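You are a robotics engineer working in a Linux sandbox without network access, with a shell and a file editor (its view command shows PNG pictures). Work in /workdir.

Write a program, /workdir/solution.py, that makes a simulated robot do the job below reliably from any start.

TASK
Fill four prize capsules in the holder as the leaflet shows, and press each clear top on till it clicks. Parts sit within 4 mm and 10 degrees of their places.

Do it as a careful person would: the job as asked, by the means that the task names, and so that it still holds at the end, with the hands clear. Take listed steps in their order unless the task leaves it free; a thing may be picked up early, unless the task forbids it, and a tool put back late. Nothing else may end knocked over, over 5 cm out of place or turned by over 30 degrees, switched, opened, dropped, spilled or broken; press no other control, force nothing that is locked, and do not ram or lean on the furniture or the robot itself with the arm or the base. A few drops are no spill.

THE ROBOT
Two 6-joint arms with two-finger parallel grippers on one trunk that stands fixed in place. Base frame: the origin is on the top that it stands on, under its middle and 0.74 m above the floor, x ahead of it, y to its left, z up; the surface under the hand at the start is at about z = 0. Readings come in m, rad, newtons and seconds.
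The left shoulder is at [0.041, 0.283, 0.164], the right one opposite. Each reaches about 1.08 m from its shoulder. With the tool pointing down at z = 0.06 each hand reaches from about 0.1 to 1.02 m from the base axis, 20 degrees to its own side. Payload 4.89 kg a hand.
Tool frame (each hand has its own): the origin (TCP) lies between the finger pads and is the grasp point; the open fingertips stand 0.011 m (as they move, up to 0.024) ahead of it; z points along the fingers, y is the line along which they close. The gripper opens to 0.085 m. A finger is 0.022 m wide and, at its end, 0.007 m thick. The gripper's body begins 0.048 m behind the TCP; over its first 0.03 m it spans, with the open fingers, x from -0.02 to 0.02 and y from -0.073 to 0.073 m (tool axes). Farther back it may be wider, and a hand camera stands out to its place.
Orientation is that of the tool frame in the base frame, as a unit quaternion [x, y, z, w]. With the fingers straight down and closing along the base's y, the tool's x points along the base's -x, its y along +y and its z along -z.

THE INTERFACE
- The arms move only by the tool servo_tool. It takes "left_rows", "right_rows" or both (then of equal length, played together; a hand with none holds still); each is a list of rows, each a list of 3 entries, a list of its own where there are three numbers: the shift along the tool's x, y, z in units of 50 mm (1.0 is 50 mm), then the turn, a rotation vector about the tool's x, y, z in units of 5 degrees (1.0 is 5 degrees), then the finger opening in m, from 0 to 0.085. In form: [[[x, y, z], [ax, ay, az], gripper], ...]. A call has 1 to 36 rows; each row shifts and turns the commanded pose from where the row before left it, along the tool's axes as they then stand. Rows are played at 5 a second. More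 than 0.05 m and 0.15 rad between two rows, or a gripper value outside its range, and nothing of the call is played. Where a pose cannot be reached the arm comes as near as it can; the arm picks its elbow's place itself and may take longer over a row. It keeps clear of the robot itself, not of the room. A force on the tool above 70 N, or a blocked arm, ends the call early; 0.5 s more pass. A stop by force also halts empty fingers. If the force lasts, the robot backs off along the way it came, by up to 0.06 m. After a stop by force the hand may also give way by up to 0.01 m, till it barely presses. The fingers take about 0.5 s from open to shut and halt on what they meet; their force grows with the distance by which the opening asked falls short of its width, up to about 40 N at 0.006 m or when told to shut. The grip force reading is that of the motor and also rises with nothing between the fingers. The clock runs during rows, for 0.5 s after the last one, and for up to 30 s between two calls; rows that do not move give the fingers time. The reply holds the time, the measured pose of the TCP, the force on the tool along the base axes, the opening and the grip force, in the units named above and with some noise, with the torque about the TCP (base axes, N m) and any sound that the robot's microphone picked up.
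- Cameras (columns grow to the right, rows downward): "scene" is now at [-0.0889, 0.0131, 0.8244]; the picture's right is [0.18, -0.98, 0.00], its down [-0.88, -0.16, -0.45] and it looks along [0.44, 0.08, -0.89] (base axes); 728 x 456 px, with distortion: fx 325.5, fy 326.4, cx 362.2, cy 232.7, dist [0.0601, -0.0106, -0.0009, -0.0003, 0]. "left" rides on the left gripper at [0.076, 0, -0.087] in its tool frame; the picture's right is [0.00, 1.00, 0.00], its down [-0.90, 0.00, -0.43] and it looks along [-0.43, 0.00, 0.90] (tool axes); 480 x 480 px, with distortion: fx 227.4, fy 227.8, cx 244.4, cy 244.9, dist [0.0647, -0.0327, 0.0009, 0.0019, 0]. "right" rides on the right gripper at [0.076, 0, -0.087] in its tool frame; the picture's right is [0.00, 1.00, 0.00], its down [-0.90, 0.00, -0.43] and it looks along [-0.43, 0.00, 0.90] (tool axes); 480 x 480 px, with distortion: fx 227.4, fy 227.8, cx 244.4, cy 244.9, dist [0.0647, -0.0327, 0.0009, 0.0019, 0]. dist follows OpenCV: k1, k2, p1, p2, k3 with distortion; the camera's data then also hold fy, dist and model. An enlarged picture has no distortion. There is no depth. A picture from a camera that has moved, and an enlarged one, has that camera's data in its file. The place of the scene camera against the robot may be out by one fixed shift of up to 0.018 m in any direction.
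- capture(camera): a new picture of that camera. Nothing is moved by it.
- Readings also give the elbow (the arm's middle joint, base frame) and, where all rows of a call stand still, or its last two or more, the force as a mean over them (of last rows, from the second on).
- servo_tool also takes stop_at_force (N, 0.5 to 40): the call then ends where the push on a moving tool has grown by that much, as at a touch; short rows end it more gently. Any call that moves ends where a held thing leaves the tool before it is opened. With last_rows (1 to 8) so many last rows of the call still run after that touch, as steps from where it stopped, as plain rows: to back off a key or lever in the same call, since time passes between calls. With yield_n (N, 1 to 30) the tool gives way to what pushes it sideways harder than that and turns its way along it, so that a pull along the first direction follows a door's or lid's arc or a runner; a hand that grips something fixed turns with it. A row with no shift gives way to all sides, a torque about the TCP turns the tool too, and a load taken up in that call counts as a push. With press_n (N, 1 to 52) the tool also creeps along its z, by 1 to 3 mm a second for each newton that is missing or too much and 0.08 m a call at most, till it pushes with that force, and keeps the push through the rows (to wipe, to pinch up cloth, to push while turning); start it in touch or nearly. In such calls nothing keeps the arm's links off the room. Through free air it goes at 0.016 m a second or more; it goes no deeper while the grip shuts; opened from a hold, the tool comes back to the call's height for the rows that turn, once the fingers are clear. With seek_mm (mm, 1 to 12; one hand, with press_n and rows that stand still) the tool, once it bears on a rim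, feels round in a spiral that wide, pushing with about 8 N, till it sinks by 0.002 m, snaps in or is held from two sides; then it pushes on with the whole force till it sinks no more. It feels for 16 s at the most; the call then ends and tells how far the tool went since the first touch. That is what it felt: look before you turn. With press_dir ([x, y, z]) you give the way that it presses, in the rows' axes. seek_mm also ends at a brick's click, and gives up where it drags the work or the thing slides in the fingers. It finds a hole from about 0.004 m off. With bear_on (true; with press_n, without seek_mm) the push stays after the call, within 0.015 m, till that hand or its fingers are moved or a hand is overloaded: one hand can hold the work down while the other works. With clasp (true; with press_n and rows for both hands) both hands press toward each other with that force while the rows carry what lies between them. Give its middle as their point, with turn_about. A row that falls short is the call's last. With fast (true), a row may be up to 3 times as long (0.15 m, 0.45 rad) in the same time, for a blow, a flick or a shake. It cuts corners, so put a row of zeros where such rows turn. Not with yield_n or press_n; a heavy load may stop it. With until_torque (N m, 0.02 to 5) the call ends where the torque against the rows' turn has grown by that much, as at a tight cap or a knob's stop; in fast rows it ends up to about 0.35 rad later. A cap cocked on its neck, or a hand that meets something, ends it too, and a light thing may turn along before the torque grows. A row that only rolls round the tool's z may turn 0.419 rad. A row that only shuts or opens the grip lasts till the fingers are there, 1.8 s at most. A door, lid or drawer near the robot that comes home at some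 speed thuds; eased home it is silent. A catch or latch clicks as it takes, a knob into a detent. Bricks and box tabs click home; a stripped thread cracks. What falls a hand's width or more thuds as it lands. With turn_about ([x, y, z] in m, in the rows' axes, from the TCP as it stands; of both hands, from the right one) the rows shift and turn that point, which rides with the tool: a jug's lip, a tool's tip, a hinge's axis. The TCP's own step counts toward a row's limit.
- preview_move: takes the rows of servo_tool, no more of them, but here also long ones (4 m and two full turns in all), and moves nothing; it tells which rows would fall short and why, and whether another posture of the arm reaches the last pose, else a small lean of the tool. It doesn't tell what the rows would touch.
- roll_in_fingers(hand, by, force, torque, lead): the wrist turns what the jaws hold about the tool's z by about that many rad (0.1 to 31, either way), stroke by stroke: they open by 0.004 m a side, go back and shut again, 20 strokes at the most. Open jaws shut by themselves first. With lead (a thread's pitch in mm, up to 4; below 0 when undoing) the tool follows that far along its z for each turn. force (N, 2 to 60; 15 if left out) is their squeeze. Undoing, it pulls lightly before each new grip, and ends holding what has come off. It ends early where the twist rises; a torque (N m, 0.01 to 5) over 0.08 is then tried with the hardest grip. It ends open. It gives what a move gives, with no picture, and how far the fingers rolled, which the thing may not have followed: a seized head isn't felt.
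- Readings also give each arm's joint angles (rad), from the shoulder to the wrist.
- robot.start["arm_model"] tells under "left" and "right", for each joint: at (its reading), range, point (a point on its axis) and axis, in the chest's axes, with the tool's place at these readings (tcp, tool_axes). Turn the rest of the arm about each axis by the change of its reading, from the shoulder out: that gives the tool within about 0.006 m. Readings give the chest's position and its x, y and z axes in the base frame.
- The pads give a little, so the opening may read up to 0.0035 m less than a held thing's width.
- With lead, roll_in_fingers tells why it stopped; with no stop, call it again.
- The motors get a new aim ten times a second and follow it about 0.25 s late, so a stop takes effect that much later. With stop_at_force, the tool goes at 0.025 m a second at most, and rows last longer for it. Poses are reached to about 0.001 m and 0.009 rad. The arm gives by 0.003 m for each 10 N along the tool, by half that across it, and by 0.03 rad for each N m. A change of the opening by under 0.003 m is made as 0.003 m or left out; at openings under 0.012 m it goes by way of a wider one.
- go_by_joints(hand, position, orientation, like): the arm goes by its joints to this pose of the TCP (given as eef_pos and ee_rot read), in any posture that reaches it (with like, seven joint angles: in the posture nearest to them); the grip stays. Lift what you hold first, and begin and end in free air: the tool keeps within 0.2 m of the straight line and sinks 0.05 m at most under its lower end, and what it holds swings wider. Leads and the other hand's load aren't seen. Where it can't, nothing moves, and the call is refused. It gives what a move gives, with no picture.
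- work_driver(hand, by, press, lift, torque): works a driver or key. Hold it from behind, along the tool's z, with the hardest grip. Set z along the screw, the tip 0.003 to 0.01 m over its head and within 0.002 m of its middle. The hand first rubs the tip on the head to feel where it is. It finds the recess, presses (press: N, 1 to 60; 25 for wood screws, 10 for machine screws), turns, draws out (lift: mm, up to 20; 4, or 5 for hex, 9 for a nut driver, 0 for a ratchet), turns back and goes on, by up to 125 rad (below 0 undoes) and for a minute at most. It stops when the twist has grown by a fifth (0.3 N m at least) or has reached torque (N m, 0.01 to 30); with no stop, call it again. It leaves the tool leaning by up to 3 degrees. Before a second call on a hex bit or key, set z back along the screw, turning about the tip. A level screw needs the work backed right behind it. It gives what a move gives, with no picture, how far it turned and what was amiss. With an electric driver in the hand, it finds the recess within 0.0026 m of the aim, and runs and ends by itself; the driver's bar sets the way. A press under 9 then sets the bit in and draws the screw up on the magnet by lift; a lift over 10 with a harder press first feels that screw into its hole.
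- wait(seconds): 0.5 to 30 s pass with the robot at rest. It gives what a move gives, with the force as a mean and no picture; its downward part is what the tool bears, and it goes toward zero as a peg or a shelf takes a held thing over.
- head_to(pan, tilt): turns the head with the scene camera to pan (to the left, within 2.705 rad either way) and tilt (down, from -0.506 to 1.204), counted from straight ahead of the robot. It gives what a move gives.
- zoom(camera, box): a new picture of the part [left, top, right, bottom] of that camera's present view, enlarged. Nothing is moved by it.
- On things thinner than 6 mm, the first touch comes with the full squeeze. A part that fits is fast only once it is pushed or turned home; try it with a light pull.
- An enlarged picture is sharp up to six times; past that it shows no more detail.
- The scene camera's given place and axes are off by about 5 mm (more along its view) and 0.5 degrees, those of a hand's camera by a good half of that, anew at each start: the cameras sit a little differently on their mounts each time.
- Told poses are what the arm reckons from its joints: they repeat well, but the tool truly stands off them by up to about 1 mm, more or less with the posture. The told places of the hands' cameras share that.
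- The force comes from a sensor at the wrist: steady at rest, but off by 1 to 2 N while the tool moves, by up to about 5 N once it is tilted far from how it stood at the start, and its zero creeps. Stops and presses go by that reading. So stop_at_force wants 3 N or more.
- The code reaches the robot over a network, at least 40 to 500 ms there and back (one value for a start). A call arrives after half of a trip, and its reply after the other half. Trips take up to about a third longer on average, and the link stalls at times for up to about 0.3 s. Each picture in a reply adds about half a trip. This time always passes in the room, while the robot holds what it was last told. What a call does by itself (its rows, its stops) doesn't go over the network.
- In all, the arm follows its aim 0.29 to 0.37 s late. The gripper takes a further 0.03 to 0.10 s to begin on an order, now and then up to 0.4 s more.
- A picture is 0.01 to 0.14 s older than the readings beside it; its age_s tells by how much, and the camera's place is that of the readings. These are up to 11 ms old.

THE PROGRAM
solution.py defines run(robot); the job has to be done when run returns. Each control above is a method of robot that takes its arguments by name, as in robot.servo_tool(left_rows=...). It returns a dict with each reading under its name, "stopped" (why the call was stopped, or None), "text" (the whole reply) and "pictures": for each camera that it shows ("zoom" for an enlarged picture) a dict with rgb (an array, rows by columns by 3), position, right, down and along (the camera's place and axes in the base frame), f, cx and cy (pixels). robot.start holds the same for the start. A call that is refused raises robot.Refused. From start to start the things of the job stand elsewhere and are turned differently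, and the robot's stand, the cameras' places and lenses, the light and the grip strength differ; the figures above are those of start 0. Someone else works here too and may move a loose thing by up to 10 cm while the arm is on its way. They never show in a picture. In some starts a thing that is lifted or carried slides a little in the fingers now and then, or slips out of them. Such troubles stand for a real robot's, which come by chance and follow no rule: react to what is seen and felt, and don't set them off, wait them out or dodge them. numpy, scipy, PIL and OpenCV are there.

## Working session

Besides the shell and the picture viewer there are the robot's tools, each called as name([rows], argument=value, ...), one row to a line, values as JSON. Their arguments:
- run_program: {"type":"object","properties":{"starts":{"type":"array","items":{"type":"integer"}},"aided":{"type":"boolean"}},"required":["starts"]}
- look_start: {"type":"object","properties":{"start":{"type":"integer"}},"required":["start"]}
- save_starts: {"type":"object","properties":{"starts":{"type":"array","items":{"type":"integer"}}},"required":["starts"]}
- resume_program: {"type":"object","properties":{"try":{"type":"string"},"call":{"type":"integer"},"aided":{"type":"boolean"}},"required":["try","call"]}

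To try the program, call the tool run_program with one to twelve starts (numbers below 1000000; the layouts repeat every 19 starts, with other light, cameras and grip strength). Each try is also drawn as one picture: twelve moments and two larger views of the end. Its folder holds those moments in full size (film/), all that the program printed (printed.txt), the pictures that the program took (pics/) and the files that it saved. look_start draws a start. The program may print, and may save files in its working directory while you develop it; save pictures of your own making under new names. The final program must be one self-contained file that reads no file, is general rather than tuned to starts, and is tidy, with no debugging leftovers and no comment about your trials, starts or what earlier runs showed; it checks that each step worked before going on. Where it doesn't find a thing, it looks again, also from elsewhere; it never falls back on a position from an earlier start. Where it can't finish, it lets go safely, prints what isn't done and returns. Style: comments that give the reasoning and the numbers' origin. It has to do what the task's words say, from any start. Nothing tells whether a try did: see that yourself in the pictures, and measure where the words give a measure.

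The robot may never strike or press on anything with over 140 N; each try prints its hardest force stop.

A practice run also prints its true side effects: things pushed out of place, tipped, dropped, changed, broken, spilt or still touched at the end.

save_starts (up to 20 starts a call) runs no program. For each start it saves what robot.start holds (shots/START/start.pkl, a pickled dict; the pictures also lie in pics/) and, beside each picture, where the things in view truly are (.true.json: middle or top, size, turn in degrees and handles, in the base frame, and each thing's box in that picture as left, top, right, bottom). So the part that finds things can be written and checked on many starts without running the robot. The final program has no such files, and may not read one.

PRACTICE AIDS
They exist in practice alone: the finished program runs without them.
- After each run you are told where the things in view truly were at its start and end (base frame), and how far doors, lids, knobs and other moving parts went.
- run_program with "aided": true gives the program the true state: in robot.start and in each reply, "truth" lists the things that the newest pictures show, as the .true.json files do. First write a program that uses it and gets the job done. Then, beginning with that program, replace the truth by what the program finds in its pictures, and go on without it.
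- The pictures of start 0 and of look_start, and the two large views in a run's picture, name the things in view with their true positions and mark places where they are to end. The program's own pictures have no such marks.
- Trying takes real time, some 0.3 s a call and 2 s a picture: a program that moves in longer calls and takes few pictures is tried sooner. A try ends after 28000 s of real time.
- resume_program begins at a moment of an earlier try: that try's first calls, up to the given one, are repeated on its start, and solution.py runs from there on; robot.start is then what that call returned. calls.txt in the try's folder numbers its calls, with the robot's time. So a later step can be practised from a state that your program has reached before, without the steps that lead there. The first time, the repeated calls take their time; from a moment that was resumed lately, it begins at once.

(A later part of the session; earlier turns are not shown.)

```bash
cd /workdir; cat dev/b2_parts.py
```

```text
# ------------------------------------------------------------------ the parts
# A part's frame lies in its middle, z up.  In its place a prize's x is that of the holder:
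# the heart's cleft, the looped point of star and flower and a three of the die face that way.

Sight = collections.namedtuple('Sight', 'place axes quality')


def slab(outline):
    """A prize as four layers of its outline: 15 mm thick, with bevelled faces."""
    return np.array([scale * outline + height * UP for scale, height in
                     ((0.87, -0.0075), (1.0, -0.0055), (1.0, 0.0055), (0.87, 0.0075))])


def five_fold(*corners):
    """An outline from the corners (degrees, radius) of one of its five points."""
    return np.array([radius * heading(np.radians(72 * k + angle)) for k in range(5) for angle, radius in corners])


def heart_outline():
    """The usual heart curve, 23 mm wide."""
    t = np.arange(24) * np.pi / 12
    ahead = 13 * np.cos(t) - 5 * np.cos(2 * t) - 2 * np.cos(3 * t) - np.cos(4 * t) + 2.5
    return 0.00073 * np.column_stack([ahead, 16 * np.sin(t) ** 3, 0 * t])


def die_pips():
    """Each pip as (normal of its face, outline): five on top, twos and threes round about."""
    pips = [((0, 0, 1), (a, b, 0)) for a, b in ((0, 0), (1, 1), (1, -1), (-1, 1), (-1, -1))]
    pips += [((s, 0, 0), (0, -a, a)) for s in (1, -1) for a in (-1, 0, 1)]
    pips += [((0, s, 0), (a, 0, a)) for s in (1, -1) for a in (-1, 1)]
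    circle = 0.0011 * heading(np.arange(8) * np.pi / 4)
    return [(np.array(normal), 0.009 * np.array(normal) + 0.0045 * np.array(spot)
             + np.roll(circle, np.flatnonzero(normal)[0] + 1, axis=1)) for normal, spot in pips]


def on_edge(outline):
    """The ways in which a slab can stand on the long sides of its outline's hull."""
    hull = outline[cv2.convexHull(outline[:, :2].astype(np.float32), returnPoints=False)[:, 0]]
    sides = np.roll(hull, -1, axis=0) - hull
    longest = sides[np.argsort(-length(sides))[:3]]
    return [np.array([side / length(side), -UP, np.cross(UP, side / length(side))]) for side in longest]


class Model:
    """A kind of part.

    It looks alike after a turn by period, can lie tumbled in those ways, and has that width
    between the fingers at the height of its waist.  Round parts have outlines to fit edges to.
    """

    def __init__(self, points, period, tumbled, width, waist, outlines=()):
        self.points, self.period, self.tumbled = points, period, tumbled
        self.width, self.waist, self.outlines = width, waist, outlines
        self.radius = length(points[..., :2]).max()

    def depth(self, axes):
        """How far it reaches below its middle when turned so."""
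        return -(self.points @ axes[2]).min()


def build_models():
    over = np.diag([1.0, -1.0, -1.0])
    bowl = turned_body((0.014, 0), (0.0195, 0.005), (0.0235, 0.011), (CUP_RADIUS, 0.016),
                       (CUP_RADIUS, 0.02), (0.021, CUP_HEIGHT)) - CUP_HEIGHT / 2 * UP
    lip = turned_body((LIP_INSIDE, CUP_HEIGHT / 2))
    dome = turned_body((TOP_RADIUS, 0), *[(TOP_RADIUS * np.cos(a), 0.007 + 0.02 * np.sin(a))
                                          for a in np.linspace(0, np.pi / 2, 14)]) - TOP_HEIGHT / 2 * UP
    cube = 0.009 * np.array(list(itertools.product((-1, 1), repeat=3)))
    models = dict.fromkeys(RINGS, Model(bowl, 0, [over], 2 * CUP_RADIUS, 0.006, (bowl, lip)))
    models['top'] = Model(dome, 0, [over], 2 * TOP_RADIUS, -0.0095, (dome,))
    models['die'] = Model(cube, np.pi / 2, [turn for turn in Rotation.create_group('O').as_matrix()
                                            if turn[2, 2] < 0.5], 0.018, 0.0)
    models['heart'] = Model(slab(heart_outline()), 2 * np.pi, on_edge(heart_outline()), 0.021, 0.0)
    for name, outline in (('star', five_fold((0, 0.012), (36, 0.0057))),
                          ('flower', five_fold((-12.5, 0.0102), (0, 0.0115), (12.5, 0.0102), (36, 0.0067)))):
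        models[name] = Model(slab(outline), 2 * np.pi / 5, on_edge(outline)[:1], 0.021, 0.0)
    return models


MODELS, PIPS = build_models(), die_pips()


def yaw_of(axes):
    return np.arctan2(axes[1, 0], axes[0, 0])


def tint(image, first, second):
    return np.log((image[..., first] + 0.03) / (image[..., second] + 0.03))


def evidence(image, kind, scale):
    """From 0 to 1: how much each pixel speaks for that kind of part; scale is pixels to the metre."""
    if kind == 'top':
        # The table seen through a top is about 2.5 % richer in green against red.
        # It fills under a third of the picture, so the middle of the rest is the table's own tint.
        soft = blurred(image, max(1.0, 0.0004 * scale))
        green, grey = tint(soft, 1, 0), ramp(saturation(soft), 0.16, 0.1) * ramp(soft.mean(2), 0.1, 0.2)
        return grey * ramp(green - np.percentile(green[grey >= grey.mean()], 40), 0.003, 0.022)
    if kind == 'die':
        # Pips are far darker than the white within 2 mm, whichever way one goes; shadows are not.
        light, reach = image.min(2), int(0.002 * scale)
        offsets = np.stack(np.mgrid[-reach:reach + 1, -reach:reach + 1], -1)
        lines = [((abs(offsets @ way) < 0.7) & (length(offsets) <= reach)).astype(np.uint8) for way in WAYS[:30:3]]
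        white = np.min([cv2.morphologyEx(light, cv2.MORPH_CLOSE, line) for line in lines], 0)
        return ramp(light / (white + 0.01), 0.75, 0.45) * ramp(white, 0.06, 0.12)
    return likeness(image, kind)


def painted(view, kind, place, axes, shrink, walls):
    """How surely the part (of the die: its pips) would show in each pixel of the shrunk picture.

    That is 1 for what faces up, and the value of walls for the rest.
    """
    mask = np.zeros([int(side * shrink) for side in view.rgb.shape[:2]], np.float32)

    def corners(points):
        return (((view.pixels(place + points @ axes.T) + 0.5) * shrink - 0.5) * 16).round().astype(np.int32)
    if kind == 'die':
        toward = (view.place - place) @ axes
        for normal, outline in PIPS:
            if normal @ toward > 0.009 + 0.12 * length(toward):
                cv2.fillPoly(mask, [corners(outline)], 1.0 if normal @ axes[2] > 0.6 else walls, shift=4)
    elif kind in PRIZES:
        layers = MODELS[kind].points
        following = np.roll(layers, -1, axis=1)
        facets = np.stack([layers[:-1], following[:-1], following[1:], layers[1:]], 2).reshape(-1, 4, 3)
        normals = np.cross(facets[:, 2] - facets[:, 0], facets[:, 3] - facets[:, 1])
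        rises = np.r_[-axes[2, 2], axes[2, 2], normals @ axes[2] / length(normals)]
        polygons = [*corners(layers[[0, -1]]), *corners(facets)]
        for index in np.argsort(rises):
            cv2.fillPoly(mask, [polygons[index]], np.interp(rises[index], (0.3, 0.8), (walls, 1.0)), shift=4)
    else:
        cv2.fillConvexPoly(mask, cv2.convexHull(corners(MODELS[kind].points[::3])), 1.0, shift=4)
    return mask


class Matcher:
    """Lays a part's silhouette over the evidence for it in an enlargement.

    Evidence within the silhouette votes for a pose, and evidence that is lacking there against it.
    In or over a cup a prize's walls take on the cup's colour, so their lack counts for little.
    """

    SHRINK = 0.5

    def __init__(self, view, kind, near, by_cup):
        self.view, self.kind, self.near, self.walls = view, kind, near, 0.15 if by_cup else 1.0
        image = cv2.resize(view.image(), None, fx=self.SHRINK, fy=self.SHRINK, interpolation=cv2.INTER_AREA)
        self.scale = view.scale(near) * self.SHRINK
        self.shown = evidence(image, kind, self.scale).astype(np.float32)

    def mask(self, place, axes):
        return painted(self.view, self.kind, place, axes, self.SHRINK, self.walls)

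    def votes(self, place, axes):
        mask = self.mask(place, axes)
        return float(((mask + (mask > 0)) * self.shown).sum() - mask.sum())

    def rated(self, place, axes):
        """A sight whose quality is the overlap over the union, within 4 mm of the silhouette."""
        mask = self.mask(place, axes)
        size = 2 * int((0.007 if self.kind == 'die' else 0.004) * self.scale) + 1
        around = cv2.dilate(mask, cv2.getStructuringElement(cv2.MORPH_ELLIPSE, (size, size))) > 0
        union = self.shown[around].sum() + (mask * (1 - self.shown)).sum()
        return Sight(place, axes, self.shown[mask > 0].sum() / (union + 1))

    def slid(self, axes, floor):
        """The best place on that floor for the part turned so, as (votes, place, axes)."""
        place = np.r_[self.near[:2], floor + MODELS[self.kind].depth(axes)]
        mask = self.mask(place, axes)
        left, top, width, height = cv2.boundingRect((mask > 0).astype(np.uint8))
        if not width:
            return -np.inf, place, axes
        mask = mask[top:top + height, left:left + width]
        _, votes, _, corner = cv2.minMaxLoc(cv2.matchTemplate(self.shown, mask + (mask > 0), cv2.TM_CCORR))
        pixel = self.view.pixels(place) + (np.array(corner) - [left, top]) / self.SHRINK
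        return votes - mask.sum(), self.view.on_level(pixel, place[2]), axes

    def refined(self, place, axes, shifts, spins, doubt=0.0):
        """Betters the pose along those shifts and turns, as (votes, place, axes).

        Each of them must win that many votes to be made in full.
        """
        def moved(steps):
            return (place + steps[:len(shifts)] @ shifts,
                    cv2.Rodrigues(steps[len(shifts):] @ spins)[0] @ axes)
        count = len(shifts) + len(spins)
        best = minimize(lambda steps: doubt * abs(steps).sum() - self.votes(*moved(steps)), np.zeros(count),
                        method='Nelder-Mead', options=dict(
                            initial_simplex=np.vstack([np.zeros(count), np.eye(count)]) - 0.25,
                            xatol=0.05, fatol=2.0, maxfev=60 * count))
        return (-best.fun, *moved(best.x))

    def lying(self, rests, floor):
        """The best pose on that floor among those ways of lying, at any yaw."""
        period = MODELS[self.kind].period
        found = []
        for rest in rests:
            span = period if rest[2, 2] > 0.9 or self.kind == 'die' or not period else 2 * np.pi
            found.append(max((self.slid(about_z(yaw) @ rest, floor) for yaw in np.arange(0, span + 1e-6, 0.13)),
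                             key=lambda entry: entry[0]))
        found.sort(key=lambda entry: -entry[0])
        found = [self.refined(place, axes, 0.001 * np.eye(3)[:2], 0.08 * UP[None]) for _, place, axes in found[:4]]
        return self.rated(*max(found, key=lambda entry: entry[0])[1:])


def fit_round(view, kind, place, axes, shifts, spins):
    """Betters a cup's or top's pose by its edges; shifts and spins say how far it may be off."""
    def moved(values):
        return place + values[:len(shifts)] @ shifts, cv2.Rodrigues(values[len(shifts):] @ spins)[0] @ axes

    def project(values, points):
        new_place, new_axes = moved(values)
        return view.pixels(new_place + points @ new_axes.T)
    image = np.sqrt(blurred(view.image(), 1.2))     # the root evens out light and shade
    # A top's very edge shines, so the light drops just outside.  A cup is dark inside its lip.
    edges = [(image.mean(2), -1)] if kind == 'top' else [(image, 0), (image.mean(2), 1)]
    outlines = [(*edge, points, project) for edge, points in zip(edges, MODELS[kind].outlines)]
    count = len(shifts) + len(spins)
    # A wide search can catch at the wrong one of several rims, and a narrow one can miss them all.
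    values, share = max((fit_outlines(outlines, np.zeros(count), np.ones(count), (60, 30, 15, 8, 4, 3)[first:])
                         for first in (3, 1, 0)), key=lambda fit: fit[1])
    return Sight(*moved(values), share)


def loop_side(view, kind, sight):
    """The turn from the sight's x to the point that bears the gold loop, or None if it is hidden."""
    image = view.image()
    hue = cv2.cvtColor(image, cv2.COLOR_RGB2HSV)[..., 0]
    gold = (ramp(hue, 34, 39) * ramp(hue, 80, 70) * ramp(saturation(image), 0.15, 0.3)).astype(np.float32)
    turns = np.arange(5) * 2 * np.pi / 5
    # The loop stands out by about 1.4 mm at half height.
    spots = np.array(list(itertools.product(MODELS[kind].radius + np.array([0.0003, 0.0007, 0.0011]),
                                            (-0.0005, 0, 0.0005), (-0.002, 0, 0.002))))
    points = np.array([sight.place + spots @ (sight.axes @ about_z(turn)).T for turn in turns])
    seen = sampled(gold, view.pixels(points)).mean(1)
    return turns[seen.argmax()] if seen.max() > 0.08 + 2 * np.sort(seen)[-2] else None


def eye_side_up(view, sight):
    """The flower's sight, turned over if need be so that its one white middle is on the z side."""
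    toward = np.sign((view.place - sight.place) @ sight.axes[:, 2])
    points = sight.place + turned_body((0.0015, 0.008 * toward)) @ sight.axes.T
    white = np.median(saturation(sampled(view.image(), view.pixels(points)[None]))) < 0.3
    return sight if white == (toward > 0) else sight._replace(axes=sight.axes * [1, -1, -1])


def veiled(view, cup):
    """Whether a top lies on the cup at that place: its sheen greys the deep colour inside the lip."""
    points = cup + turned_body((0.016, CUP_HEIGHT / 2), (0.018, CUP_HEIGHT / 2))
    return np.median(saturation(sampled(view.image(), view.pixels(points)[None]))) < 0.5


def measure(view, kind, near, floor):
    """The pose of a part that lies on that floor somewhere in an enlargement."""
    matcher, model = Matcher(view, kind, near, floor > PLATE_TOP), MODELS[kind]
    upright = matcher.lying([about_z(k * np.pi / 2) for k in range(4 if kind == 'die' else 1)], floor)
    sights = [upright, matcher.lying(model.tumbled, floor)]
    if kind not in PRIZES:
        fits = [fit_round(view, kind, sight.place, sight.axes, 0.003 * np.eye(3)[:2], NONE) for sight in sights]
        sights = [fit._replace(quality=(fit.quality + sight.quality) / 2) for fit, sight in zip(fits, sights)]
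    # Parts mostly lie upright, so a tumbled pose has to fit clearly better.
    sight = sights[int(sights[1].quality > sights[0].quality + 0.03)]
    return eye_side_up(view, sight) if kind == 'flower' else sight


def measure_held(view, kind, place, axes, tool):
    """The pose of a held part that was expected there.  The pads let it slide and swing between them."""
    slides = tool.T[[0, 2]]
    if kind in PRIZES:
        matcher = Matcher(view, kind, place, True)
        fit = matcher.refined(place, axes, 0.002 * tool.T, 0.12 * tool.T[1:], 0.04 * matcher.mask(place, axes).sum())
        return matcher.rated(*fit[1:])
    return fit_round(view, kind, place, axes, np.vstack([0.003 * slides, 0.001 * tool.T[1]]),
                     0.1 * tool.T[1:2])
```

```bash
cd /workdir; cat dev/c_move.py
```

```text
# ------------------------------------------------------------------ the arms and their room
# A pose is [x, y, z, yaw, pitch]: the TCP, the turn of the hand about the vertical (not
# wrapped, so that it tells how far the wrist is wound) and its lean about the closing line.

ARM_BASE = np.array([0.06, 0.42, 0.164])    # the left shoulder's hub, from arm_model
CAMERA_PLACE = np.array([0.076, 0.0, -0.087])
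CAMERA_AXES = np.array([[0.0, -0.902, -0.4315], [1.0, 0.0, 0.0], [0.0, -0.4315, 0.902]])


def tool_axes(poses):
    """The tool's x, y and z as columns, for one pose or many."""
    yaw, pitch = poses[..., 3], poses[..., 4, None]
    ahead = heading(yaw)
    return np.stack([np.sin(pitch) * UP - np.cos(pitch) * ahead, heading(yaw + np.pi / 2),
                     -np.cos(pitch) * UP - np.sin(pitch) * ahead], -1)


def pose_with(local, point, yaw, pitch=0.0):
    """The pose that puts a point of the tool frame on a point of the room."""
    pose = np.array([0.0, 0.0, 0.0, yaw, pitch])
    pose[:3] = point - tool_axes(pose) @ local
    return pose


def backed(pose, distance):
    """The pose drawn back along the fingers."""
    return np.concatenate([pose[..., :3] - distance * tool_axes(pose)[..., 2], pose[..., 3:]], -1)


def raised(pose, height):
    return pose + [0.0, 0.0, height, 0.0, 0.0]


def fingertip(gap):
    """How far the fingertips stand ahead of the TCP: they swing on links of 57 mm."""
    return np.sqrt(0.057 ** 2 - (gap / 2 - 0.0052) ** 2) - 0.0321


def arm_links(side, poses):
    """The links as capsules (end, end, radius), and the room in rad to the joints' limits.

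    Lengths and limits are those of arm_model, in the elbow-up posture that the arms keep.
    The right arm is worked out as the left one's mirror image.
    """
    poses = poses * [1, side, 1, side, 1]
    tcp, axes = poses[:, :3], tool_axes(poses)
    fingers = axes[:, :, 2]
    wrist = tcp - 0.242 * fingers - ARM_BASE
    radius = length(wrist[:, :2])
    swing = np.arctan2(wrist[:, 1], wrist[:, 0]) + np.arcsin(np.minimum(1, 0.134 / radius))
    out, across = heading(swing), heading(swing + np.pi / 2)
    hinge = np.cross(fingers, across)
    hinge /= length(hinge)[:, None]
    target = wrist - 0.1 * hinge
    reach, rise = (target * out).sum(1), target[:, 2]
    bend = np.arccos(np.clip((reach ** 2 + rise ** 2 - 0.425 ** 2 - 0.392 ** 2)
                             / (2 * 0.425 * 0.392), -1, 1))
    lift = np.arctan2(reach, rise) - np.arctan2(0.392 * np.sin(bend), 0.425 + 0.392 * np.cos(bend))
    nod = lift + bend + np.pi / 2 - np.arctan2((hinge * out).sum(1), hinge[:, 2])
    roll = np.arctan2(-(axes[:, :, 1] * hinge).sum(1), -(axes[:, :, 0] * hinge).sum(1))
    roll = poses[:, 3] - swing + wrapped(roll - poses[:, 3] + swing)
    slack = np.min([2.862 - bend, bend - 0.3, lift + 1.65, 4.76 - nod, 3.054 - abs(roll),
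                    2.0 - abs(swing), 10 * (radius - 0.145)], 0)
    hub = ARM_BASE + 0 * out
    elbow = hub + 0.425 * (np.sin(lift)[:, None] * out + np.cos(lift)[:, None] * UP)
    knee = hub + target
    links = {'base': (hub * [1, 1, 0], hub + 0.02 * UP, 0.06),
             'shoulder': (hub - 0.038 * across, hub - 0.158 * across, 0.06),
             'upper arm': (hub - 0.138 * across, elbow - 0.138 * across, 0.05),
             'elbow': (elbow - 0.027 * across, elbow - 0.147 * across, 0.055),
             'forearm': (elbow - 0.007 * across, knee + 0.127 * across, 0.038),
             'wrist 1': (knee + 0.147 * across, knee + 0.007 * across, 0.04),
             'wrist 2': (knee - 0.01 * hinge, knee + 0.11 * hinge, 0.04),
             'wrist 3': (hub + wrist - 0.02 * fingers, tcp - 0.11 * fingers, 0.04)}
    mirror = np.array([1, side, 1])
    return {name: (a * mirror, b * mirror, r) for name, (a, b, r) in links.items()}, slack


def hand_balls(gap):
    """The hand as balls [x, y, z, radius] of the tool frame: (fingers, all the rest)."""
    tip = fingertip(gap)
    fingers, body = [], [[0.08, 0, -0.097, 0.024], [0.055, 0, -0.115, 0.012],
                         [-0.04, 0, -0.095, 0.02], [0, 0, -0.11, 0.04]]
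    for s in (-1, 1):
        # A finger is 22 mm wide, 7 mm thick at its end and 13 mm from 6 mm up.
        fingers += [[x, s * (gap / 2 + y), tip - back, 0.004] for x in (-0.008, 0, 0.008)
                    for y, back in ((0.004, 0.004), (0.010, 0.010), (0.010, 0.020), (0.010, 0.030))]
        body += [[0, s * (gap / 2 + 0.019), tip - 0.048, 0.016], [0, s * (gap / 4 + 0.04), -0.05, 0.016],
                 [0, s * 0.056, -0.075, 0.016], [0, s * 0.022, -0.07, 0.026]]
    return np.array(fingers), np.array(body)


def load_balls(thing):
    """A held thing as a wreath of balls that are as thick as it is."""
    half = thing.model.depth(np.eye(3))
    middles = thing.place + (thing.model.radius + 0.002 - half) * heading(np.arange(8) * np.pi / 4) @ thing.axes.T
    return np.column_stack([middles, np.full(8, half)])


def to_capsule(points, a, b, radius):
    a, along = np.atleast_2d(a)[:, None], np.atleast_2d(b - a)[:, None]
    share = np.clip(((points - a) * along).sum(-1) / (along * along).sum(-1), 0, 1)
    return length(points - a - share[..., None] * along) - radius


def to_box(points, middle, half):
    beyond = abs(points - middle) - half
    return length(np.maximum(beyond, 0)) + np.minimum(beyond.max(-1), 0)


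def to_post(points, place, radius, top):
    aside, above = length(points[..., :2] - place[:2]) - radius, points[..., 2] - top
    return np.where((aside > 0) & (above > 0), np.hypot(aside, above), np.maximum(aside, above))


def to_pole(points):
    """The leaning pole of the camera mast between the arms."""
    return to_capsule(points, 0.1 * UP, np.array([-0.14, 0, 0.75]), 0.02)


def to_mast(points):
    return np.min([to_pole(points), to_post(points, np.zeros(2), 0.05, 0.042),
                   to_box(points, [-0.0175, 0, 0.0965], [0.0925, 0.027, 0.0085])], 0)


def between(start, end, step, turn):
    """Poses on the straight way, the end included, at most that step and turn apart."""
    count = np.ceil(max(length(end[:3] - start[:3]) / step, abs(end[3:] - start[3:]).sum() / turn, 1))
    return np.linspace(start, end, int(count) + 1)[1:]


class Hand:
    """One arm with its gripper and camera."""

    def __init__(self, robot, name, table):
        self.robot, self.name, self.table = robot, name, table
        self.side = 1 if name == 'left' else -1
        # Out to the side, so that even this arm's shoulder is turned out of the other's way.
        self.parking = np.array([0.3, self.side * 0.6, 0.33, 0.0, 0.0])
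        self.mount = np.zeros(6)    # how the camera truly sits against its told place
        self.grey = None            # the table's colour in this camera
        self.holder = None          # [x, y, yaw] as this arm finds it; the arms differ by 1 mm
        self.load = None            # the thing that is held
        self.failed = []            # poses that did not work, and are not tried again
        self.pose = np.zeros(5)
        self.aim = np.eye(3)        # the commanded tool axes
        self.take(robot.start)
        self.opening = min(self.gap, 0.085)

    def take(self, reply):
        """Notes the readings, and counts further rows from where the tool really is."""
        def read(key):
            return reply[f'{self.name}_{key}']
        self.place = np.array(read('eef_pos'))
        self.axes = Rotation.from_quat(read('ee_rot')).as_matrix()
        self.gap, self.squeeze = read('finger_gap'), read('grip_force')
        self.table.clicks += any('snap' in line or 'click' in line
                                 for line in reply['text'].splitlines() if line.startswith('heard'))
        self.pose = np.r_[self.place, self.pose[3:]]
        # Turns are reached to 0.009 rad; beyond that the arm has fallen short of its aim.
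        if Rotation.from_matrix(self.aim.T @ self.axes).magnitude() > 0.015:
            joints = read('joint angles')
            wound = self.side * (joints[6] - joints[0])
            yaw = np.arctan2(-self.axes[0, 1], self.axes[1, 1])
            self.pose[3:] = wound + wrapped(yaw - wound), np.arctan2(self.axes[2, 0], -self.axes[2, 2])
            self.aim = self.axes

    def holds(self):
        """Whether the fingers are pressing on something that keeps them apart."""
        return self.gap > self.opening + 0.001 and self.squeeze > 5

    def at(self, pose):
        return length((self.pose - pose) / [0.005, 0.005, 0.005, 0.03, 0.03]) < 1

    def rows(self, poses, step, turn):
        """Rows that lead straight through the poses, each with the pose that it makes for."""
        rows, place, axes = [], self.place, self.aim
        for start, end in zip([self.pose, *poses], poses):
            for pose in between(start, end, step, turn):
                spin = Rotation.from_matrix(axes.T @ tool_axes(pose)).as_rotvec()
                parts = 1 + int(length(spin) / (turn + 0.015))
                rows += [([((pose[:3] - place) @ axes * (part == 0) / 0.05).tolist(),
                           (np.degrees(spin) / parts / 5).tolist(), self.opening], pose) for part in range(parts)]
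                place, axes = pose[:3], tool_axes(pose)
        return rows

    def play(self, *poses, gap=None, step=0.04, still=2, **options):
        """Goes straight through the poses and settles.  Returns why it stopped early, or None."""
        self.opening = float(self.opening if gap is None else gap)
        rows = self.rows(poses, step, 0.13) + [([[0, 0, 0], [0, 0, 0], self.opening], None)] * still
        for first in range(0, len(rows), 36):
            batch = rows[first:first + 36]
            reply = self.robot.servo_tool(**{f'{self.name}_rows': [row for row, _ in batch]}, **options)
            for pose in [pose for _, pose in batch if pose is not None][-1:]:
                self.pose, self.aim = pose, tool_axes(pose)
            self.take(reply)
            if reply['stopped']:
                break
        return reply['stopped']

    def set_gap(self, gap):
        self.play(gap=gap, still=4)

    def room(self, poses, gap, ignore=None):
        """For each pose, the room that is left beyond the safety margins; below 0 it is blocked."""
        poses = np.atleast_2d(poses)
        links, slack = arm_links(self.side, poses)
        fingers, body = hand_balls(gap)
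        balls = np.vstack([body, fingers] + ([] if self.load is None else [load_balls(self.load)]))
        hand = poses[:, None, :3] + np.einsum('nij,kj->nki', tool_axes(poses), balls[:, :3])
        hand_radius = balls[:, 3]
        arm = np.concatenate([np.linspace(*links[name][:2], 5, axis=1)
                              for name in ('wrist 1', 'wrist 2', 'wrist 3', 'forearm')], 1)
        both = np.concatenate([hand, arm], 1)
        radius = np.r_[hand_radius, np.full(arm.shape[1], 0.04)]
        spans = [self.table.to_fixtures(both) - radius - 0.006,
                 self.table.to_things(hand, ignore) - hand_radius - 0.0015,
                 hand[:, :len(body), 2] - body[:, 3] - 0.008,
                 to_mast(both) - radius - 0.012]
        # The controller refuses to come within about 0.04 of the robot's own links.
        spans += [to_pole(both) - radius - 0.04, to_capsule(hand, *links['forearm']) - hand_radius - 0.04]
        spans += [to_pole(np.linspace(*links[name][:2], 6, axis=1)) - links[name][2] - 0.04
                  for name in ('upper arm', 'elbow')]
        spans += [(to_capsule(both, *links[name]) - radius - 0.04)[:, :-5]
                  for name in ('base', 'shoulder', 'upper arm')]
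        other = self.table.hands[self.side > 0]
        spans += [to_capsule(both, *link) - radius - 0.045
                  for link in arm_links(other.side, other.parking[None])[0].values()]
        return np.min([span.min(1) for span in spans] + [0.1 * (slack - 0.08)], 0)

    def choice(self, poses, gap, ignore=None):
        """A cost for each pose: small if it is roomy and untried, and endless if it is blocked."""
        room = self.room(poses, gap, ignore)
        cost = np.where(room < 0, np.inf, 2 * ramp(room, 0.006, 0.0))
        for pose in self.failed:
            cost += 10 * (length((poses - pose) / [0.03, 0.03, 0.07, 0.3, 0.2]) < 1)
        return cost

    def clear(self, way, gap):
        """Whether the straight legs of a way are free; leaving a tight spot is allowed."""
        for start, end in zip([self.pose, *way], way):
            room = self.room(np.vstack([start, between(start, end, 0.008, 0.1)]), gap)
            if room.min() < min(0.0, room[0] - 0.001) or (end is not way[-1] and room[-1] < -0.002):
                return False
        return True

    def ways_to(self, goal):
        """Ways to the goal, the best first: straight, over a lift, or by way of open spots."""
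        start = self.pose
        if self.load is not None:
            for route in self.table.routes(start[:2], goal[:2]):
                shares = np.cumsum(length(np.diff(route, axis=0)) + 1e-6)
                way = [np.r_[spot, start[2:] + (goal[2:] - start[2:]) * share / shares[-1]]
                       for spot, share in zip(route[1:], shares)]
                yield way
                yield [raised(pose, 0.022) for pose in [start] + way] + [goal]
        yield [goal]
        for height in (0.085, 0.12, 0.17):
            yield [raised(pose, max(0.0, height - pose[2])) for pose in (start, goal)] + [goal]
        for height, x, y in itertools.product((0.13, 0.25), (0.28, 0.36, 0.2), (0.12, 0.25, 0.0, 0.38)):
            spot = np.array([x, self.side * y, height])
            yield [np.r_[spot, (start[3:] + goal[3:]) / 2], goal]
            for back in (0.0, 0.04):
                yield [backed(start, back), np.r_[spot, start[3:]], np.r_[spot, start[3], 0.0],
                       np.r_[spot, goal[3], 0.0], np.r_[spot, goal[3:]], backed(goal, back), goal]

    def travel(self, goal, gap=None):
        """Goes to a pose in free air by a way that the controller accepts; gently with a load."""
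        widest = max(self.gap, gap or 0.0)
        free = (way for way in self.ways_to(goal) if self.clear(way, widest))
        for way in itertools.islice(free, 8):
            rows = [row for row, _ in self.rows(way, 0.3, 0.6)]
            if 'fall short' not in self.robot.preview_move(**{f'{self.name}_rows': rows})['text']:
                stopped = self.play(*way, gap=gap, step=0.04 if self.load is None else 0.025)
                if not stopped and not self.at(goal):
                    stopped = self.play(goal, still=4)      # after a long way the arm may lag
                if self.load is not None and not self.holds():
                    raise Trouble('the part slipped out of the fingers')
                if not stopped and self.at(goal):
                    return
                break
        self.failed.append(goal)
        raise Trouble(f'the {self.name} hand cannot get to {np.round(goal, 2)}')

    def land(self, goal):
        """Goes straight to the goal, feeling for obstacles.  Returns how far short it ended.

        The arm ignores steps under about 1 mm, so the last 6 mm are one fresh step,
        counted from the measured pose; that lands within about 0.5 mm.
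        """
        back = self.place - goal[:3]
        short = np.r_[goal[:3] + 0.006 * back / length(back), goal[3:]]
        for _ in range(3):
            if self.play(short, step=0.004, stop_at_force=5) or self.play(goal, step=0.002, stop_at_force=5):
                break
            if length(self.place[:2] - goal[:2]) < 0.0008:
                break
        return length(self.place - goal[:3])

    def withdraw(self, distance):
        self.play(backed(self.pose, distance), step=0.015)

    def park(self):
        if length(self.place - self.parking[:3]) > 0.02:
            self.travel(self.parking)

    def look(self, point=None, radius=None):
        """A picture: the whole view, or an enlargement of that radius round a point."""
        if point is None:
            return View(self.robot.capture(camera=self.name)['pictures'][self.name], self)
        lens = dict(self.robot.start['pictures'][self.name], position=self.place + self.axes @ CAMERA_PLACE)
        lens.update(zip(('right', 'down', 'along'), (self.axes @ CAMERA_AXES).T))
        whole = View(lens, self)
        pixels = whole.pixels(point + radius * np.vstack([whole.axes.T[:2], -whole.axes.T[:2]]))
        # A box of a sixth of the picture gives all the sharpness there is.
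        size = np.array(whole.rgb.shape[1::-1])
        half = np.clip(np.ptp(pixels, axis=0).max() / 2, size.min() / 12, size.min() / 2)
        middle = np.clip(pixels.mean(0), half, size - half)
        box = np.r_[middle - half, middle + half].round().astype(int).tolist()
        return View(self.robot.zoom(camera=self.name, box=box)['pictures']['zoom'], self)
```

```bash
cd /workdir; cat dev/d_survey.py
```

```text
# ------------------------------------------------------------------ the survey

CELL = 0.0015
GRID = np.stack(np.meshgrid(np.arange(-0.12, 0.62, CELL), np.arange(-0.62, 0.62, CELL), 0.0,
                            indexing='ij'), -1)[:, :, 0]
FINGER_ROW = 275        # the open fingers fill a hand camera's picture below this row


def whiteness(image):
    """Paper is warmer in colour than the grey table, though not always brighter."""
    return (ramp(tint(image, 0, 2), 0.01, 0.06) * ramp(saturation(image), 0.3, 0.2)
            * ramp(image.mean(2), 0.2, 0.35))


def paleness(image):
    """The die is brighter than the 45 mm of table round it, or warmer, and mostly both."""
    around = cv2.medianBlur((image * 160).clip(0, 255).astype(np.uint8), 31) / 160
    ratio = (image + 0.03) / (around + 0.03)
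    return (ramp(np.log(ratio.mean(2)) / 0.15 + np.log(ratio[..., 0] / ratio[..., 2]) / 0.08, 0.2, 1.0)
            * ramp(saturation(image), 0.25, 0.15) * ramp(saturation(around), 0.25, 0.15))


def glassiness(image):
    """About 1 higher on a clear top than on the table round it."""
    return (tint(image, 1, 0).clip(-0.02, 0.04) / 0.022 * ramp(saturation(image), 0.16, 0.1)
            * ramp(image.mean(2), 0.15, 0.3))


def ring_mean(values, inner, outer):
    reach = int(outer / CELL) + 1
    radius = CELL * np.hypot(*np.mgrid[-reach:reach + 1, -reach:reach + 1])
    ring = ((radius >= inner) & (radius < outer)).astype(np.float32)
    return cv2.filter2D(values.astype(np.float32), -1, ring / ring.sum())


def peaks(score, least):
    """The best places of a map, as (score, point)."""
    cells = np.argwhere((score > least) & (score == cv2.dilate(score, np.ones((25, 25)))))
    return sorted(((score[i, j], GRID[i, j]) for i, j in cells), key=lambda peak: -peak[0])[:8]


class Chart:
    """Whole pictures laid flat at half the height of the parts, and merged."""

    LEVEL = GRID + 0.011 * UP

    def __init__(self, views, table):
        self.images, self.weights = [], []
        for view in views:
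            pixels = view.pixels(self.LEVEL)
            rays = np.linspace(self.LEVEL[::4, ::4], view.place, 24)[:-3]
            hidden = table.to_screens(rays.reshape(1, -1, 3), view).reshape(rays.shape[:-1]).min(0) < 0.005
            seen = (view.inside(pixels) & (pixels[..., 1] < FINGER_ROW)
                    & (cv2.resize(hidden.astype(np.uint8), GRID.shape[1::-1]) == 0))
            self.images.append(sampled(view.image(), pixels))
            # Steep views count most, since they smear a part's height least over the table.
            self.weights.append(seen * (view.place[2] / length(GRID - view.place)) ** 4)
        self.known = ramp(sum(self.weights), 0.03, 0.1)

    def merged(self, feature, *arguments):
        total = sum(feature(image, *arguments) * weight for image, weight in zip(self.images, self.weights))
        return self.known * total / (sum(self.weights) + 1e-6)

    def spots(self, kind):
        """How much each cell looks like the middle of such a part: a full disc with nothing round it."""
        if kind == 'die':       # what is hidden may be white too, as the leaflet is
            values = self.merged(paleness)
            return ring_mean(values, 0, 0.009) - ring_mean(values + 1 - self.known, 0.016, 0.022)
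        values = self.merged(glassiness) if kind == 'top' else self.merged(likeness, kind)
        if kind in PRIZES:
            return ring_mean(values, 0, 0.009) - ring_mean(values, 0.016, 0.022)
        core, band = ring_mean(values, 0, 0.013), ring_mean(values, 0.013, 0.024)
        return band + np.minimum(core - band, 0.05) - ring_mean(values, 0.031, 0.038)

    def holder(self):
        """The four rings that best keep the holder's pattern, as [x, y, yaw], or None."""
        found = []
        for colour in RINGS:
            values = self.merged(likeness, colour)
            score = ring_mean(values, 0.018, 0.027) - 0.6 * (ring_mean(values, 0, 0.012)
                                                             + ring_mean(values, 0.033, 0.037))
            found.append([complex(*point[:2]) for _, point in peaks(score, 0.3)])
        pattern = np.array([complex(*place) for place in RINGS.values()])
        best, least = None, 0.008
        for rings in map(np.array, itertools.product(*found)):
            middle = rings.mean()
            yaw = np.angle(((rings - middle) * pattern.conj()).sum())
            miss = abs(rings - middle - pattern * np.exp(1j * yaw)).max()
            if miss < least:
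                best, least = np.array([middle.real, middle.imag, yaw]), miss
        return best

    def leaflet(self, holder):
        """The middle of the leaflet's foot, as [x, y, yaw], or None: paper beyond it, table before."""
        paper = (2 * self.merged(whiteness) - self.known) * (off_plate(holder, GRID) > 0.008)
        steps = CELL * np.stack(np.mgrid[-45:46, -165:166, 0:1], -1)[:, :, 0]
        found = []
        for yaw in np.arange(-0.25, 0.25, 0.01):
            beyond, aside, _ = np.moveaxis(steps @ about_z(yaw), -1, 0)
            sheet = (beyond > 0) & (beyond < 0.015) & (abs(aside) < LEAFLET_HALF)
            pattern = 2.0 * sheet - ((abs(beyond) < 0.015) & (abs(aside) < LEAFLET_HALF + 0.025))
            score = cv2.filter2D(paper, -1, pattern / abs(pattern).sum()) * (GRID[..., 0] > holder[0])
            found.append((score.max(), *GRID[np.unravel_index(score.argmax(), score.shape)][:2], yaw))
        score, x, y, yaw = max(found)
        # The chart lies 11 mm above the foot, which draws it some 5 mm toward the cameras.
        return np.array([x + 0.005, y, yaw]) if score > 0.35 else None


def off_plate(holder, points):
    """The level distance from the holder's plate; below 0 over it."""
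    return to_box((points[..., :2] - holder[:2]) @ about_z(holder[2])[:2, :2], 0.0, PLATE_HALF)


class Thing:
    """A part as last seen: in the base frame, or in the tool's frame while it is held."""

    def __init__(self, kind, place, score):
        self.kind, self.model, self.place, self.score = kind, MODELS[kind], place, score
        self.axes = np.eye(3)
        self.keyed = kind not in ('star', 'flower', 'die')      # whether it is known which side is its front

    def period(self):
        """The turn after which it cannot be told from what it was."""
        return 2 * np.pi if self.keyed else self.model.period

    def post(self):
        """The upright cylinder that it takes up, as (place, radius, top)."""
        return self.place, self.model.radius + 0.001, self.place[2] + self.model.depth(-self.axes)


class Table:
    """What is known of the table and of what stands on it."""

    def __init__(self, robot):
        self.holder = self.leaflet = None
        self.loose = []
        self.built = {}     # for each ring with a cup, the height of what stands on it
        self.placed = {}    # the parts that are in their places, by (kind, colour of the ring)
        self.clicks = 0         # how many have been heard
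        self.hands = [Hand(robot, name, self) for name in ('left', 'right')]

    def enter(self, entry, thing):
        self.loose.remove(thing)
        self.placed[entry] = thing

    def to_fixtures(self, points):
        """The distance to what bounds the work place.

        The leaflet leans back from its foot, and its prop reaches nearly to the wall.  Low
        things of other jobs stand along that wall, and from 0.55 m to either side.
        """
        if self.leaflet is None:
            return np.ones(points.shape[:-1])
        shifted = points - [*self.leaflet[:2], 0.0]
        local = shifted @ about_z(self.leaflet[2])
        face = np.array([-LEAFLET_HEIGHT, 0.0, LEAFLET_BACK]) / np.hypot(LEAFLET_HEIGHT, LEAFLET_BACK)
        leaflet = np.max([local @ face, abs(local[..., 1]) - LEAFLET_HALF, local[..., 2] - LEAFLET_HEIGHT], 0)
        return np.min([leaflet, LEAFLET_BACK - shifted[..., 0],
                       np.maximum(0.09 - shifted[..., 0], points[..., 2] - 0.07),
                       np.maximum(0.53 - abs(points[..., 1] - self.holder[1]), points[..., 2] - 0.13)], 0)

    def posts(self, ignore=None):
        return ([thing.post() for thing in self.loose if thing is not ignore]
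                + [(ring_middle(self.holder, colour), TOP_RADIUS, top) for colour, top in self.built.items()])

    def to_things(self, points, ignore=None):
        if self.holder is None:
            return points[..., 2] - 0.06
        rings = [(ring_middle(self.holder, colour), RING_OUTSIDE, RING_TOP) for colour in RINGS]
        return np.min([np.maximum(off_plate(self.holder, points), points[..., 2] - PLATE_TOP)]
                      + [to_post(points, *post) for post in rings + self.posts(ignore)], 0)

    def ring_at(self, place):
        """The colour of the ring that this place is over, or None."""
        return next((colour for colour in RINGS
                     if length((place - ring_middle(self.holder, colour))[:2]) < 0.014), None)

    def floor_under(self, kind, place):
        if self.ring_at(place) in self.built:
            return TOP_SEAT if kind == 'top' else PLATE_TOP + CUP_FLOOR
        return PLATE_TOP if off_plate(self.holder, place) < 0 else 0.0

    def routes(self, start, goal):
        """Level routes for a load, the best first.  It is not carried over other things needlessly."""
        spots = [on_holder(self.holder, np.array([x, y, 0.0]))[:2]
                 for x, y in itertools.product((-0.125, 0, 0.125), repeat=2) if x or y]
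        spots += [(start + goal) / 2 + 0.08 * way for way in WAYS[::15]]
        posts = self.posts()

        def cost(route):
            points = np.linspace(route[:-1], route[1:], 25)
            risk = 1 + 6 * ramp(off_plate(self.holder, points), 0.03, 0.0)
            for place, radius, _ in posts:
                risk += 6 * ramp(length(points - place[:2]) - radius, 0.035, 0.015)
            return length(np.diff(route, axis=0)) @ risk.mean(0) + 0.02 * len(route)
        return sorted((np.array([start, *via, goal]) for count in range(3)
                       for via in itertools.permutations(spots, count)), key=cost)[:30]

    def to_screens(self, points, view):
        """The distance to what can hide the table in that view: mast, leaflet and the arms."""
        spans = [to_mast(points), self.to_fixtures(points)]
        for hand in self.hands:
            links, _ = arm_links(hand.side, (view.pose if hand is view.hand else hand.parking)[None])
            spans += [to_capsule(points, *links[name]) - 0.005 for name in ('base', 'shoulder', 'upper arm')]
        return np.min(spans, 0)

    def note(self, views):
        """Replaces the loose things in the area that these pictures show by those seen now.

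        What has been seen on the holder from close by is kept, as it may not show from afar.
        """
        chart = Chart(views, self)
        shown = ring_mean(chart.known, 0, 0.02)
        self.loose = [thing for thing in self.loose
                      if shown.flat[length(GRID[..., :2] - thing.place[:2]).argmin()] < 0.9
                      or (thing.score == 1 and off_plate(self.holder, thing.place) < 0)]
        found = []
        for kind, model in MODELS.items():
            if kind != 'top' and (kind, PRIZES.get(kind, kind)) in self.placed:
                continue
            for score, point in peaks(chart.spots(kind), 0.4):
                # The holder's own colours look somewhat like parts, and so does the back of the mast.
                if off_plate(self.holder, point) < 0:
                    score *= score - 0.15 if kind not in ('die', 'top') else 0.0
                score *= ramp(self.to_fixtures(point), 0.0, 0.012) * (0.55 if point[0] < -0.04 else 1.0)
                height = self.floor_under(kind, point) + model.depth(np.eye(3))
                found.append(Thing(kind, point + height * UP, score))
        for thing in sorted(found, key=lambda thing: -thing.score):
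            if thing.score > 0.3 and all(length(thing.place[:2] - other.place[:2]) > other.post()[1]
                                         for other in self.loose):
                self.loose.append(thing)
```

```bash
cd /workdir; cat dev/z_debug.py; cat tmp/s1.py
```

```text
# ================================================================== DEV ONLY
import pickle as _pickle, time as _time, traceback as _tb
_LAST = {}
_REC = []
_run = run


def _things():
    t = _LAST.get('truth')
    return [] if t is None else (t['things'] if isinstance(t, dict) else t)


def _true(kind, place):
    name = 'cup' if kind in RINGS else 'dice' if kind == 'die' else kind
    c = [a for a in _things() if name in a['name']]
    return min(c, key=lambda a: length(np.array(a['centre']) - place)) if c else None


def _diff(kind, place, axes):
    t = _true(kind, place)
    if t is None:
        return 'no truth'
    c = np.array(t['centre']); c[2] = np.mean(t['foot_top_z'])
    s = ''
    if kind in PRIZES:
        y = np.radians(t['yaw'] + 90)
        if kind in ('star', 'flower') and t['tilt'] < 20:
            c = c - 0.0011 * heading(np.array(y))
        s = f' yaw {np.degrees(wrapped(yaw_of(axes) - y)):.0f}'
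    return f'err {np.round((place - c) * 1e3, 1).tolist()}{s} tilt {np.degrees(np.arccos(np.clip(axes[2, 2], -1, 1))):.0f}/{t["tilt"]}'


_LOG = []


def print(*a):
    _LOG.append(' '.join(map(str, a)))
    open('log.txt', 'a').write(_LOG[-1] + '\n')


def _say(*a):
    print(f'[{_LAST.get("n", 0)} {_LAST.get("time_s", 0):.0f}s]', *a)


def _keep(tag, view, *args):
    pic = {k: v for k, v in view.picture.items() if k != 'rgb'}
    _REC.append((tag, _LAST['n'], view.hand.name, view.hand.mount, view.hand.grey, view.hand.holder, pic, args, _things()))


def _wrap(name, after):
    old = globals()[name]

    def new(*a, **k):
        r = old(*a, **k)
        after(r, *a)
        return r
    globals()[name] = new


def _m(r, view, kind, near, floor):
    _keep('lie', view, kind, near, floor); _say(' lie', kind, view.hand.name[0], np.round(r.place, 3).tolist(), f'q {r.quality:.2f}', _diff(kind, r.place, r.axes))


def _h(r, view, kind, place, axes, tool):
    _keep('held', view, kind, place, axes, tool); _say(' held', kind, f'q {r.quality:.2f} moved', np.round((r.place - place) @ tool * 1e3, 1).tolist(), _diff(kind, r.place, r.axes), '| exp', _diff(kind, place, axes), f'gap {view.hand.gap:.4f} {view.hand.squeeze}')


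_wrap('measure', _m); _wrap('measure_held', _h)
_wrap('fit_holder', lambda r, v, h: _say('cal', v[0].hand.name, len(v), np.round(r[0], 4).tolist(), np.round(r[1] * 1e3, 1).tolist(), round(r[2], 2)))


def _method(cls, name, after=None, before=None):
    old = getattr(cls, name)

    def new(self, *a, **k):
        if before:
            before(self, *a)
        r = old(self, *a, **k)
        if after:
            after(self, r, *a)
        return r
    setattr(cls, name, new)


def _c(self, r, view, colour):
    _keep('cup', view, colour); m = ring_middle(self.hand.holder, colour) + CUP_HEIGHT / 2 * UP
    _say(' cup', colour, r, _diff(colour, m + np.r_[self.cups.get(colour, (0, 0)), 0], np.eye(3)))


def _v(r, view, cup):
    points = cup + turned_body((0.016, CUP_HEIGHT / 2), (0.018, CUP_HEIGHT / 2))
    _say(' veil', r, np.percentile(saturation(sampled(view.image(), view.pixels(points)[None])), [10, 50, 90]).round(2))


_wrap('veiled', _v)
_method(Job, 'cup_stands', _c)
_method(Job, 'pick', before=lambda s, t, g, w: _say('pick', t.kind, s.hand.name, np.round(g, 3).tolist()))
_method(Job, 'put', lambda s, r, p: _say(' put short', round(r * 1e3, 1), np.round((s.hand.place - p[:3]) * 1e3, 1).tolist(), np.round(p, 3).tolist()))
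_method(Job, 'set_aside', before=lambda s, p: _say(' aside', round(p, 2)))
_method(Job, 'nudge', before=lambda s, m, o, t: _say(' nudge', np.round(o * 1e3, 1).tolist(), round(np.degrees(t))))
_method(Job, 'recover', before=lambda s: _say('RECOVER', np.round(s.hand.pose, 3).tolist(), _LAST.get('stop')))
_method(Table, 'note', lambda s, r, v: _say('note', len(v), ' '.join(f'{t.kind}({t.place[0]:.2f},{t.place[1]:.2f}){t.score:.1f}' for t in s.loose)))


CHAOS = {}
_JOB = []
_method(Job, '__init__', lambda s, r, robot: _JOB.append(s))
_method(Job, 'rummage', before=lambda s, k: _say('rummage', k))
_RNG = []


def _chaos(robot, k):
    """Lets the load fall somewhere on its way, to practise the recovery."""
    hand = _JOB[0].hand
    key = hand.name + '_rows'
    if hand.load is None or len(k) > 1 or key not in k or not _LAST.get('travel'):
        return None
    rng, kind = _RNG[0], hand.load.kind
    group = 'cup' if kind in RINGS else 'top' if kind == 'top' else 'prize'
    if rng.random() > CHAOS.get(group, 0) or _LAST.get(('slips', group), 0) >= CHAOS.get('most', 3):
        return None
    rows = k[key]
    if len(rows) < 5:
        return None
    _LAST['slips', group] = _LAST.get(('slips', group), 0) + 1
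    n = max(0, len(rows) - 4 - int(rng.random() ** 1.5 * CHAOS.get('rows', 7)))
    rows = rows[:n] + [[a, b, hand.gap + 0.006] for a, b, g in rows[n:n + 2]]
    robot.servo_tool(**{key: rows})
    r = robot.servo_tool(**{key: [[[0, 0, 0], [0, 0, 0], hand.opening]] * 3})
    _LAST['n'] += 1
    r['stopped'] = 'chaos'
    _say('CHAOS', kind, np.round(np.array(r[hand.name + '_eef_pos'][:2]) - hand.holder[:2], 3))
    return r


_travel = Hand.travel


def _travel_on(self, *a, **k):
    _LAST['travel'] = True
    try:
        return _travel(self, *a, **k)
    finally:
        _LAST['travel'] = False


Hand.travel = _travel_on


def _verdict(robot):
    t = robot.capture(camera='scene').get('truth')
    if t is None or _JOB[0].table.holder is None:
        return
    things = t['things'] if isinstance(t, dict) else t
    h = _JOB[0].table.holder
    h = np.array([0.24 + 0.05 * round((h[0] - 0.24) / 0.05), 0.05 * round(h[1] / 0.05), 0])
    out, bad = [], []
    for kind, colour in PRIZES.items():
        m = ring_middle(h, colour)
        for name, z in ((kind.replace('die', 'dice'), 0.02), ('cup', 0.022), ('top', 0.044)):
            c = [a for a in things if name in a['name'] and length(np.array(a['centre'][:2]) - m[:2]) < 0.02]
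            if not c:
                out.append(f'{colour}:{name}?')
                continue
            a = c[0]
            d = length(np.array(a['centre']) - [m[0] + 0.0011 * (name in ('star', 'flower')), m[1], z]) * 1e3
            y = 0 if name in ('cup', 'top') else wrapped(a['yaw'] + 90, 360)
            if name not in ('cup', 'top'):
                out.append(f'{name[0]} {d:.1f} {y:.0f}')
            if d > 3.2 or abs(y) > 7 or a['tilt'] > 5:
                bad.append(f'BAD {colour} {name} {d:.1f} yaw {y:.0f} tilt {a["tilt"]}')
    print('[0 0s] VERDICT', ', '.join(out + bad))


class _Robot:
    def __init__(self, robot):
        self._r, self.start, self.Refused = robot, robot.start, robot.Refused

    def __getattr__(self, name):
        def call(**k):
            r = (name == 'servo_tool' and _chaos(self._r, k)) or getattr(self._r, name)(**k)
            _LAST['n'] = _LAST.get('n', 0) + 1
            if name in ('zoom', 'capture'):
                _LAST['truth'] = r.get('truth')
            _LAST['time_s'] = r.get('time_s', _LAST.get('time_s', 0))
            if name == 'servo_tool':
                _LAST['stop'] = (r['stopped'] or '')[:90]
                side = 'left' if 'left_rows' in k else 'right'
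                if k.get('press_n', 0) > 10 or (r['stopped'] and 'stop_at_force' not in k):
                    _say('  servo', {a: b for a, b in k.items() if 'rows' not in a}, _LAST['stop'], r[side + '_eef_pos'], r[side + '_force'])
            for line in r['text'].splitlines():
                if line.startswith('heard') or 'fall short' in line or 'out of reach' in line:
                    _say('  TEXT', line[:150])
            return r
        return call


def run(robot):
    _RNG.append(np.random.default_rng(int(robot.start['pictures']['left']['rgb'].sum())))
    try:
        _run(_Robot(robot))
    except Exception:
        print(_tb.format_exc()[-1500:])
    _say('end')
    _verdict(robot)
    _pickle.dump(_REC, open('rec.pkl', 'wb'))
# summary of a batch: troubles, first look after each drop, end truth
import sys,glob,re
for run in sorted(glob.glob(f'/workdir/runs/{sys.argv[1]}_*'),key=lambda r:int(r.split('start')[1])):
    L=open(run+'/log.txt').read().splitlines()
    out=[];last=None;short=None
    for i,l in enumerate(L):
        m=re.match(r'\[(\d+) \d+s\] pick (\w+)',l)
        if m: last=m.group(2); seen=0
        m=re.match(r'.* put short (\S+)',l)
        if m: short=m.group(1)
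        m=re.match(r'\[(\d+) \d+s\]  lie (heart|star|flower|die) . \[.*?, .*?, (.*?)\] q (\S+) .*tilt (\S+)',l)
        if m and float(m.group(3))>0.017 and m.group(2)==last:
            if not seen: out.append([m.group(2)[0]+m.group(1),'s'+str(short),'q'+m.group(4)[1:],'' if m.group(5)=='0/0' else m.group(5),0])
            seen=1
        if 'nudge' in l and out: out[-1][-1]+=1
    print('==',run.split('/')[-1],next(l for l in L[::-1] if l.endswith('] end')),' | '.join(' '.join(map(str,o)) for o in out))
    for i,l in enumerate(L):
        if not l.startswith('[') and not l.startswith('All') or 'VERDICT' in l or 'CHAOS' in l or 'limit' in l and 'servo' in l:
            n=next((x.split()[0][1:] for x in L[i::-1] if x.startswith('[')),'')
            print('  ',n,l[:150])
```

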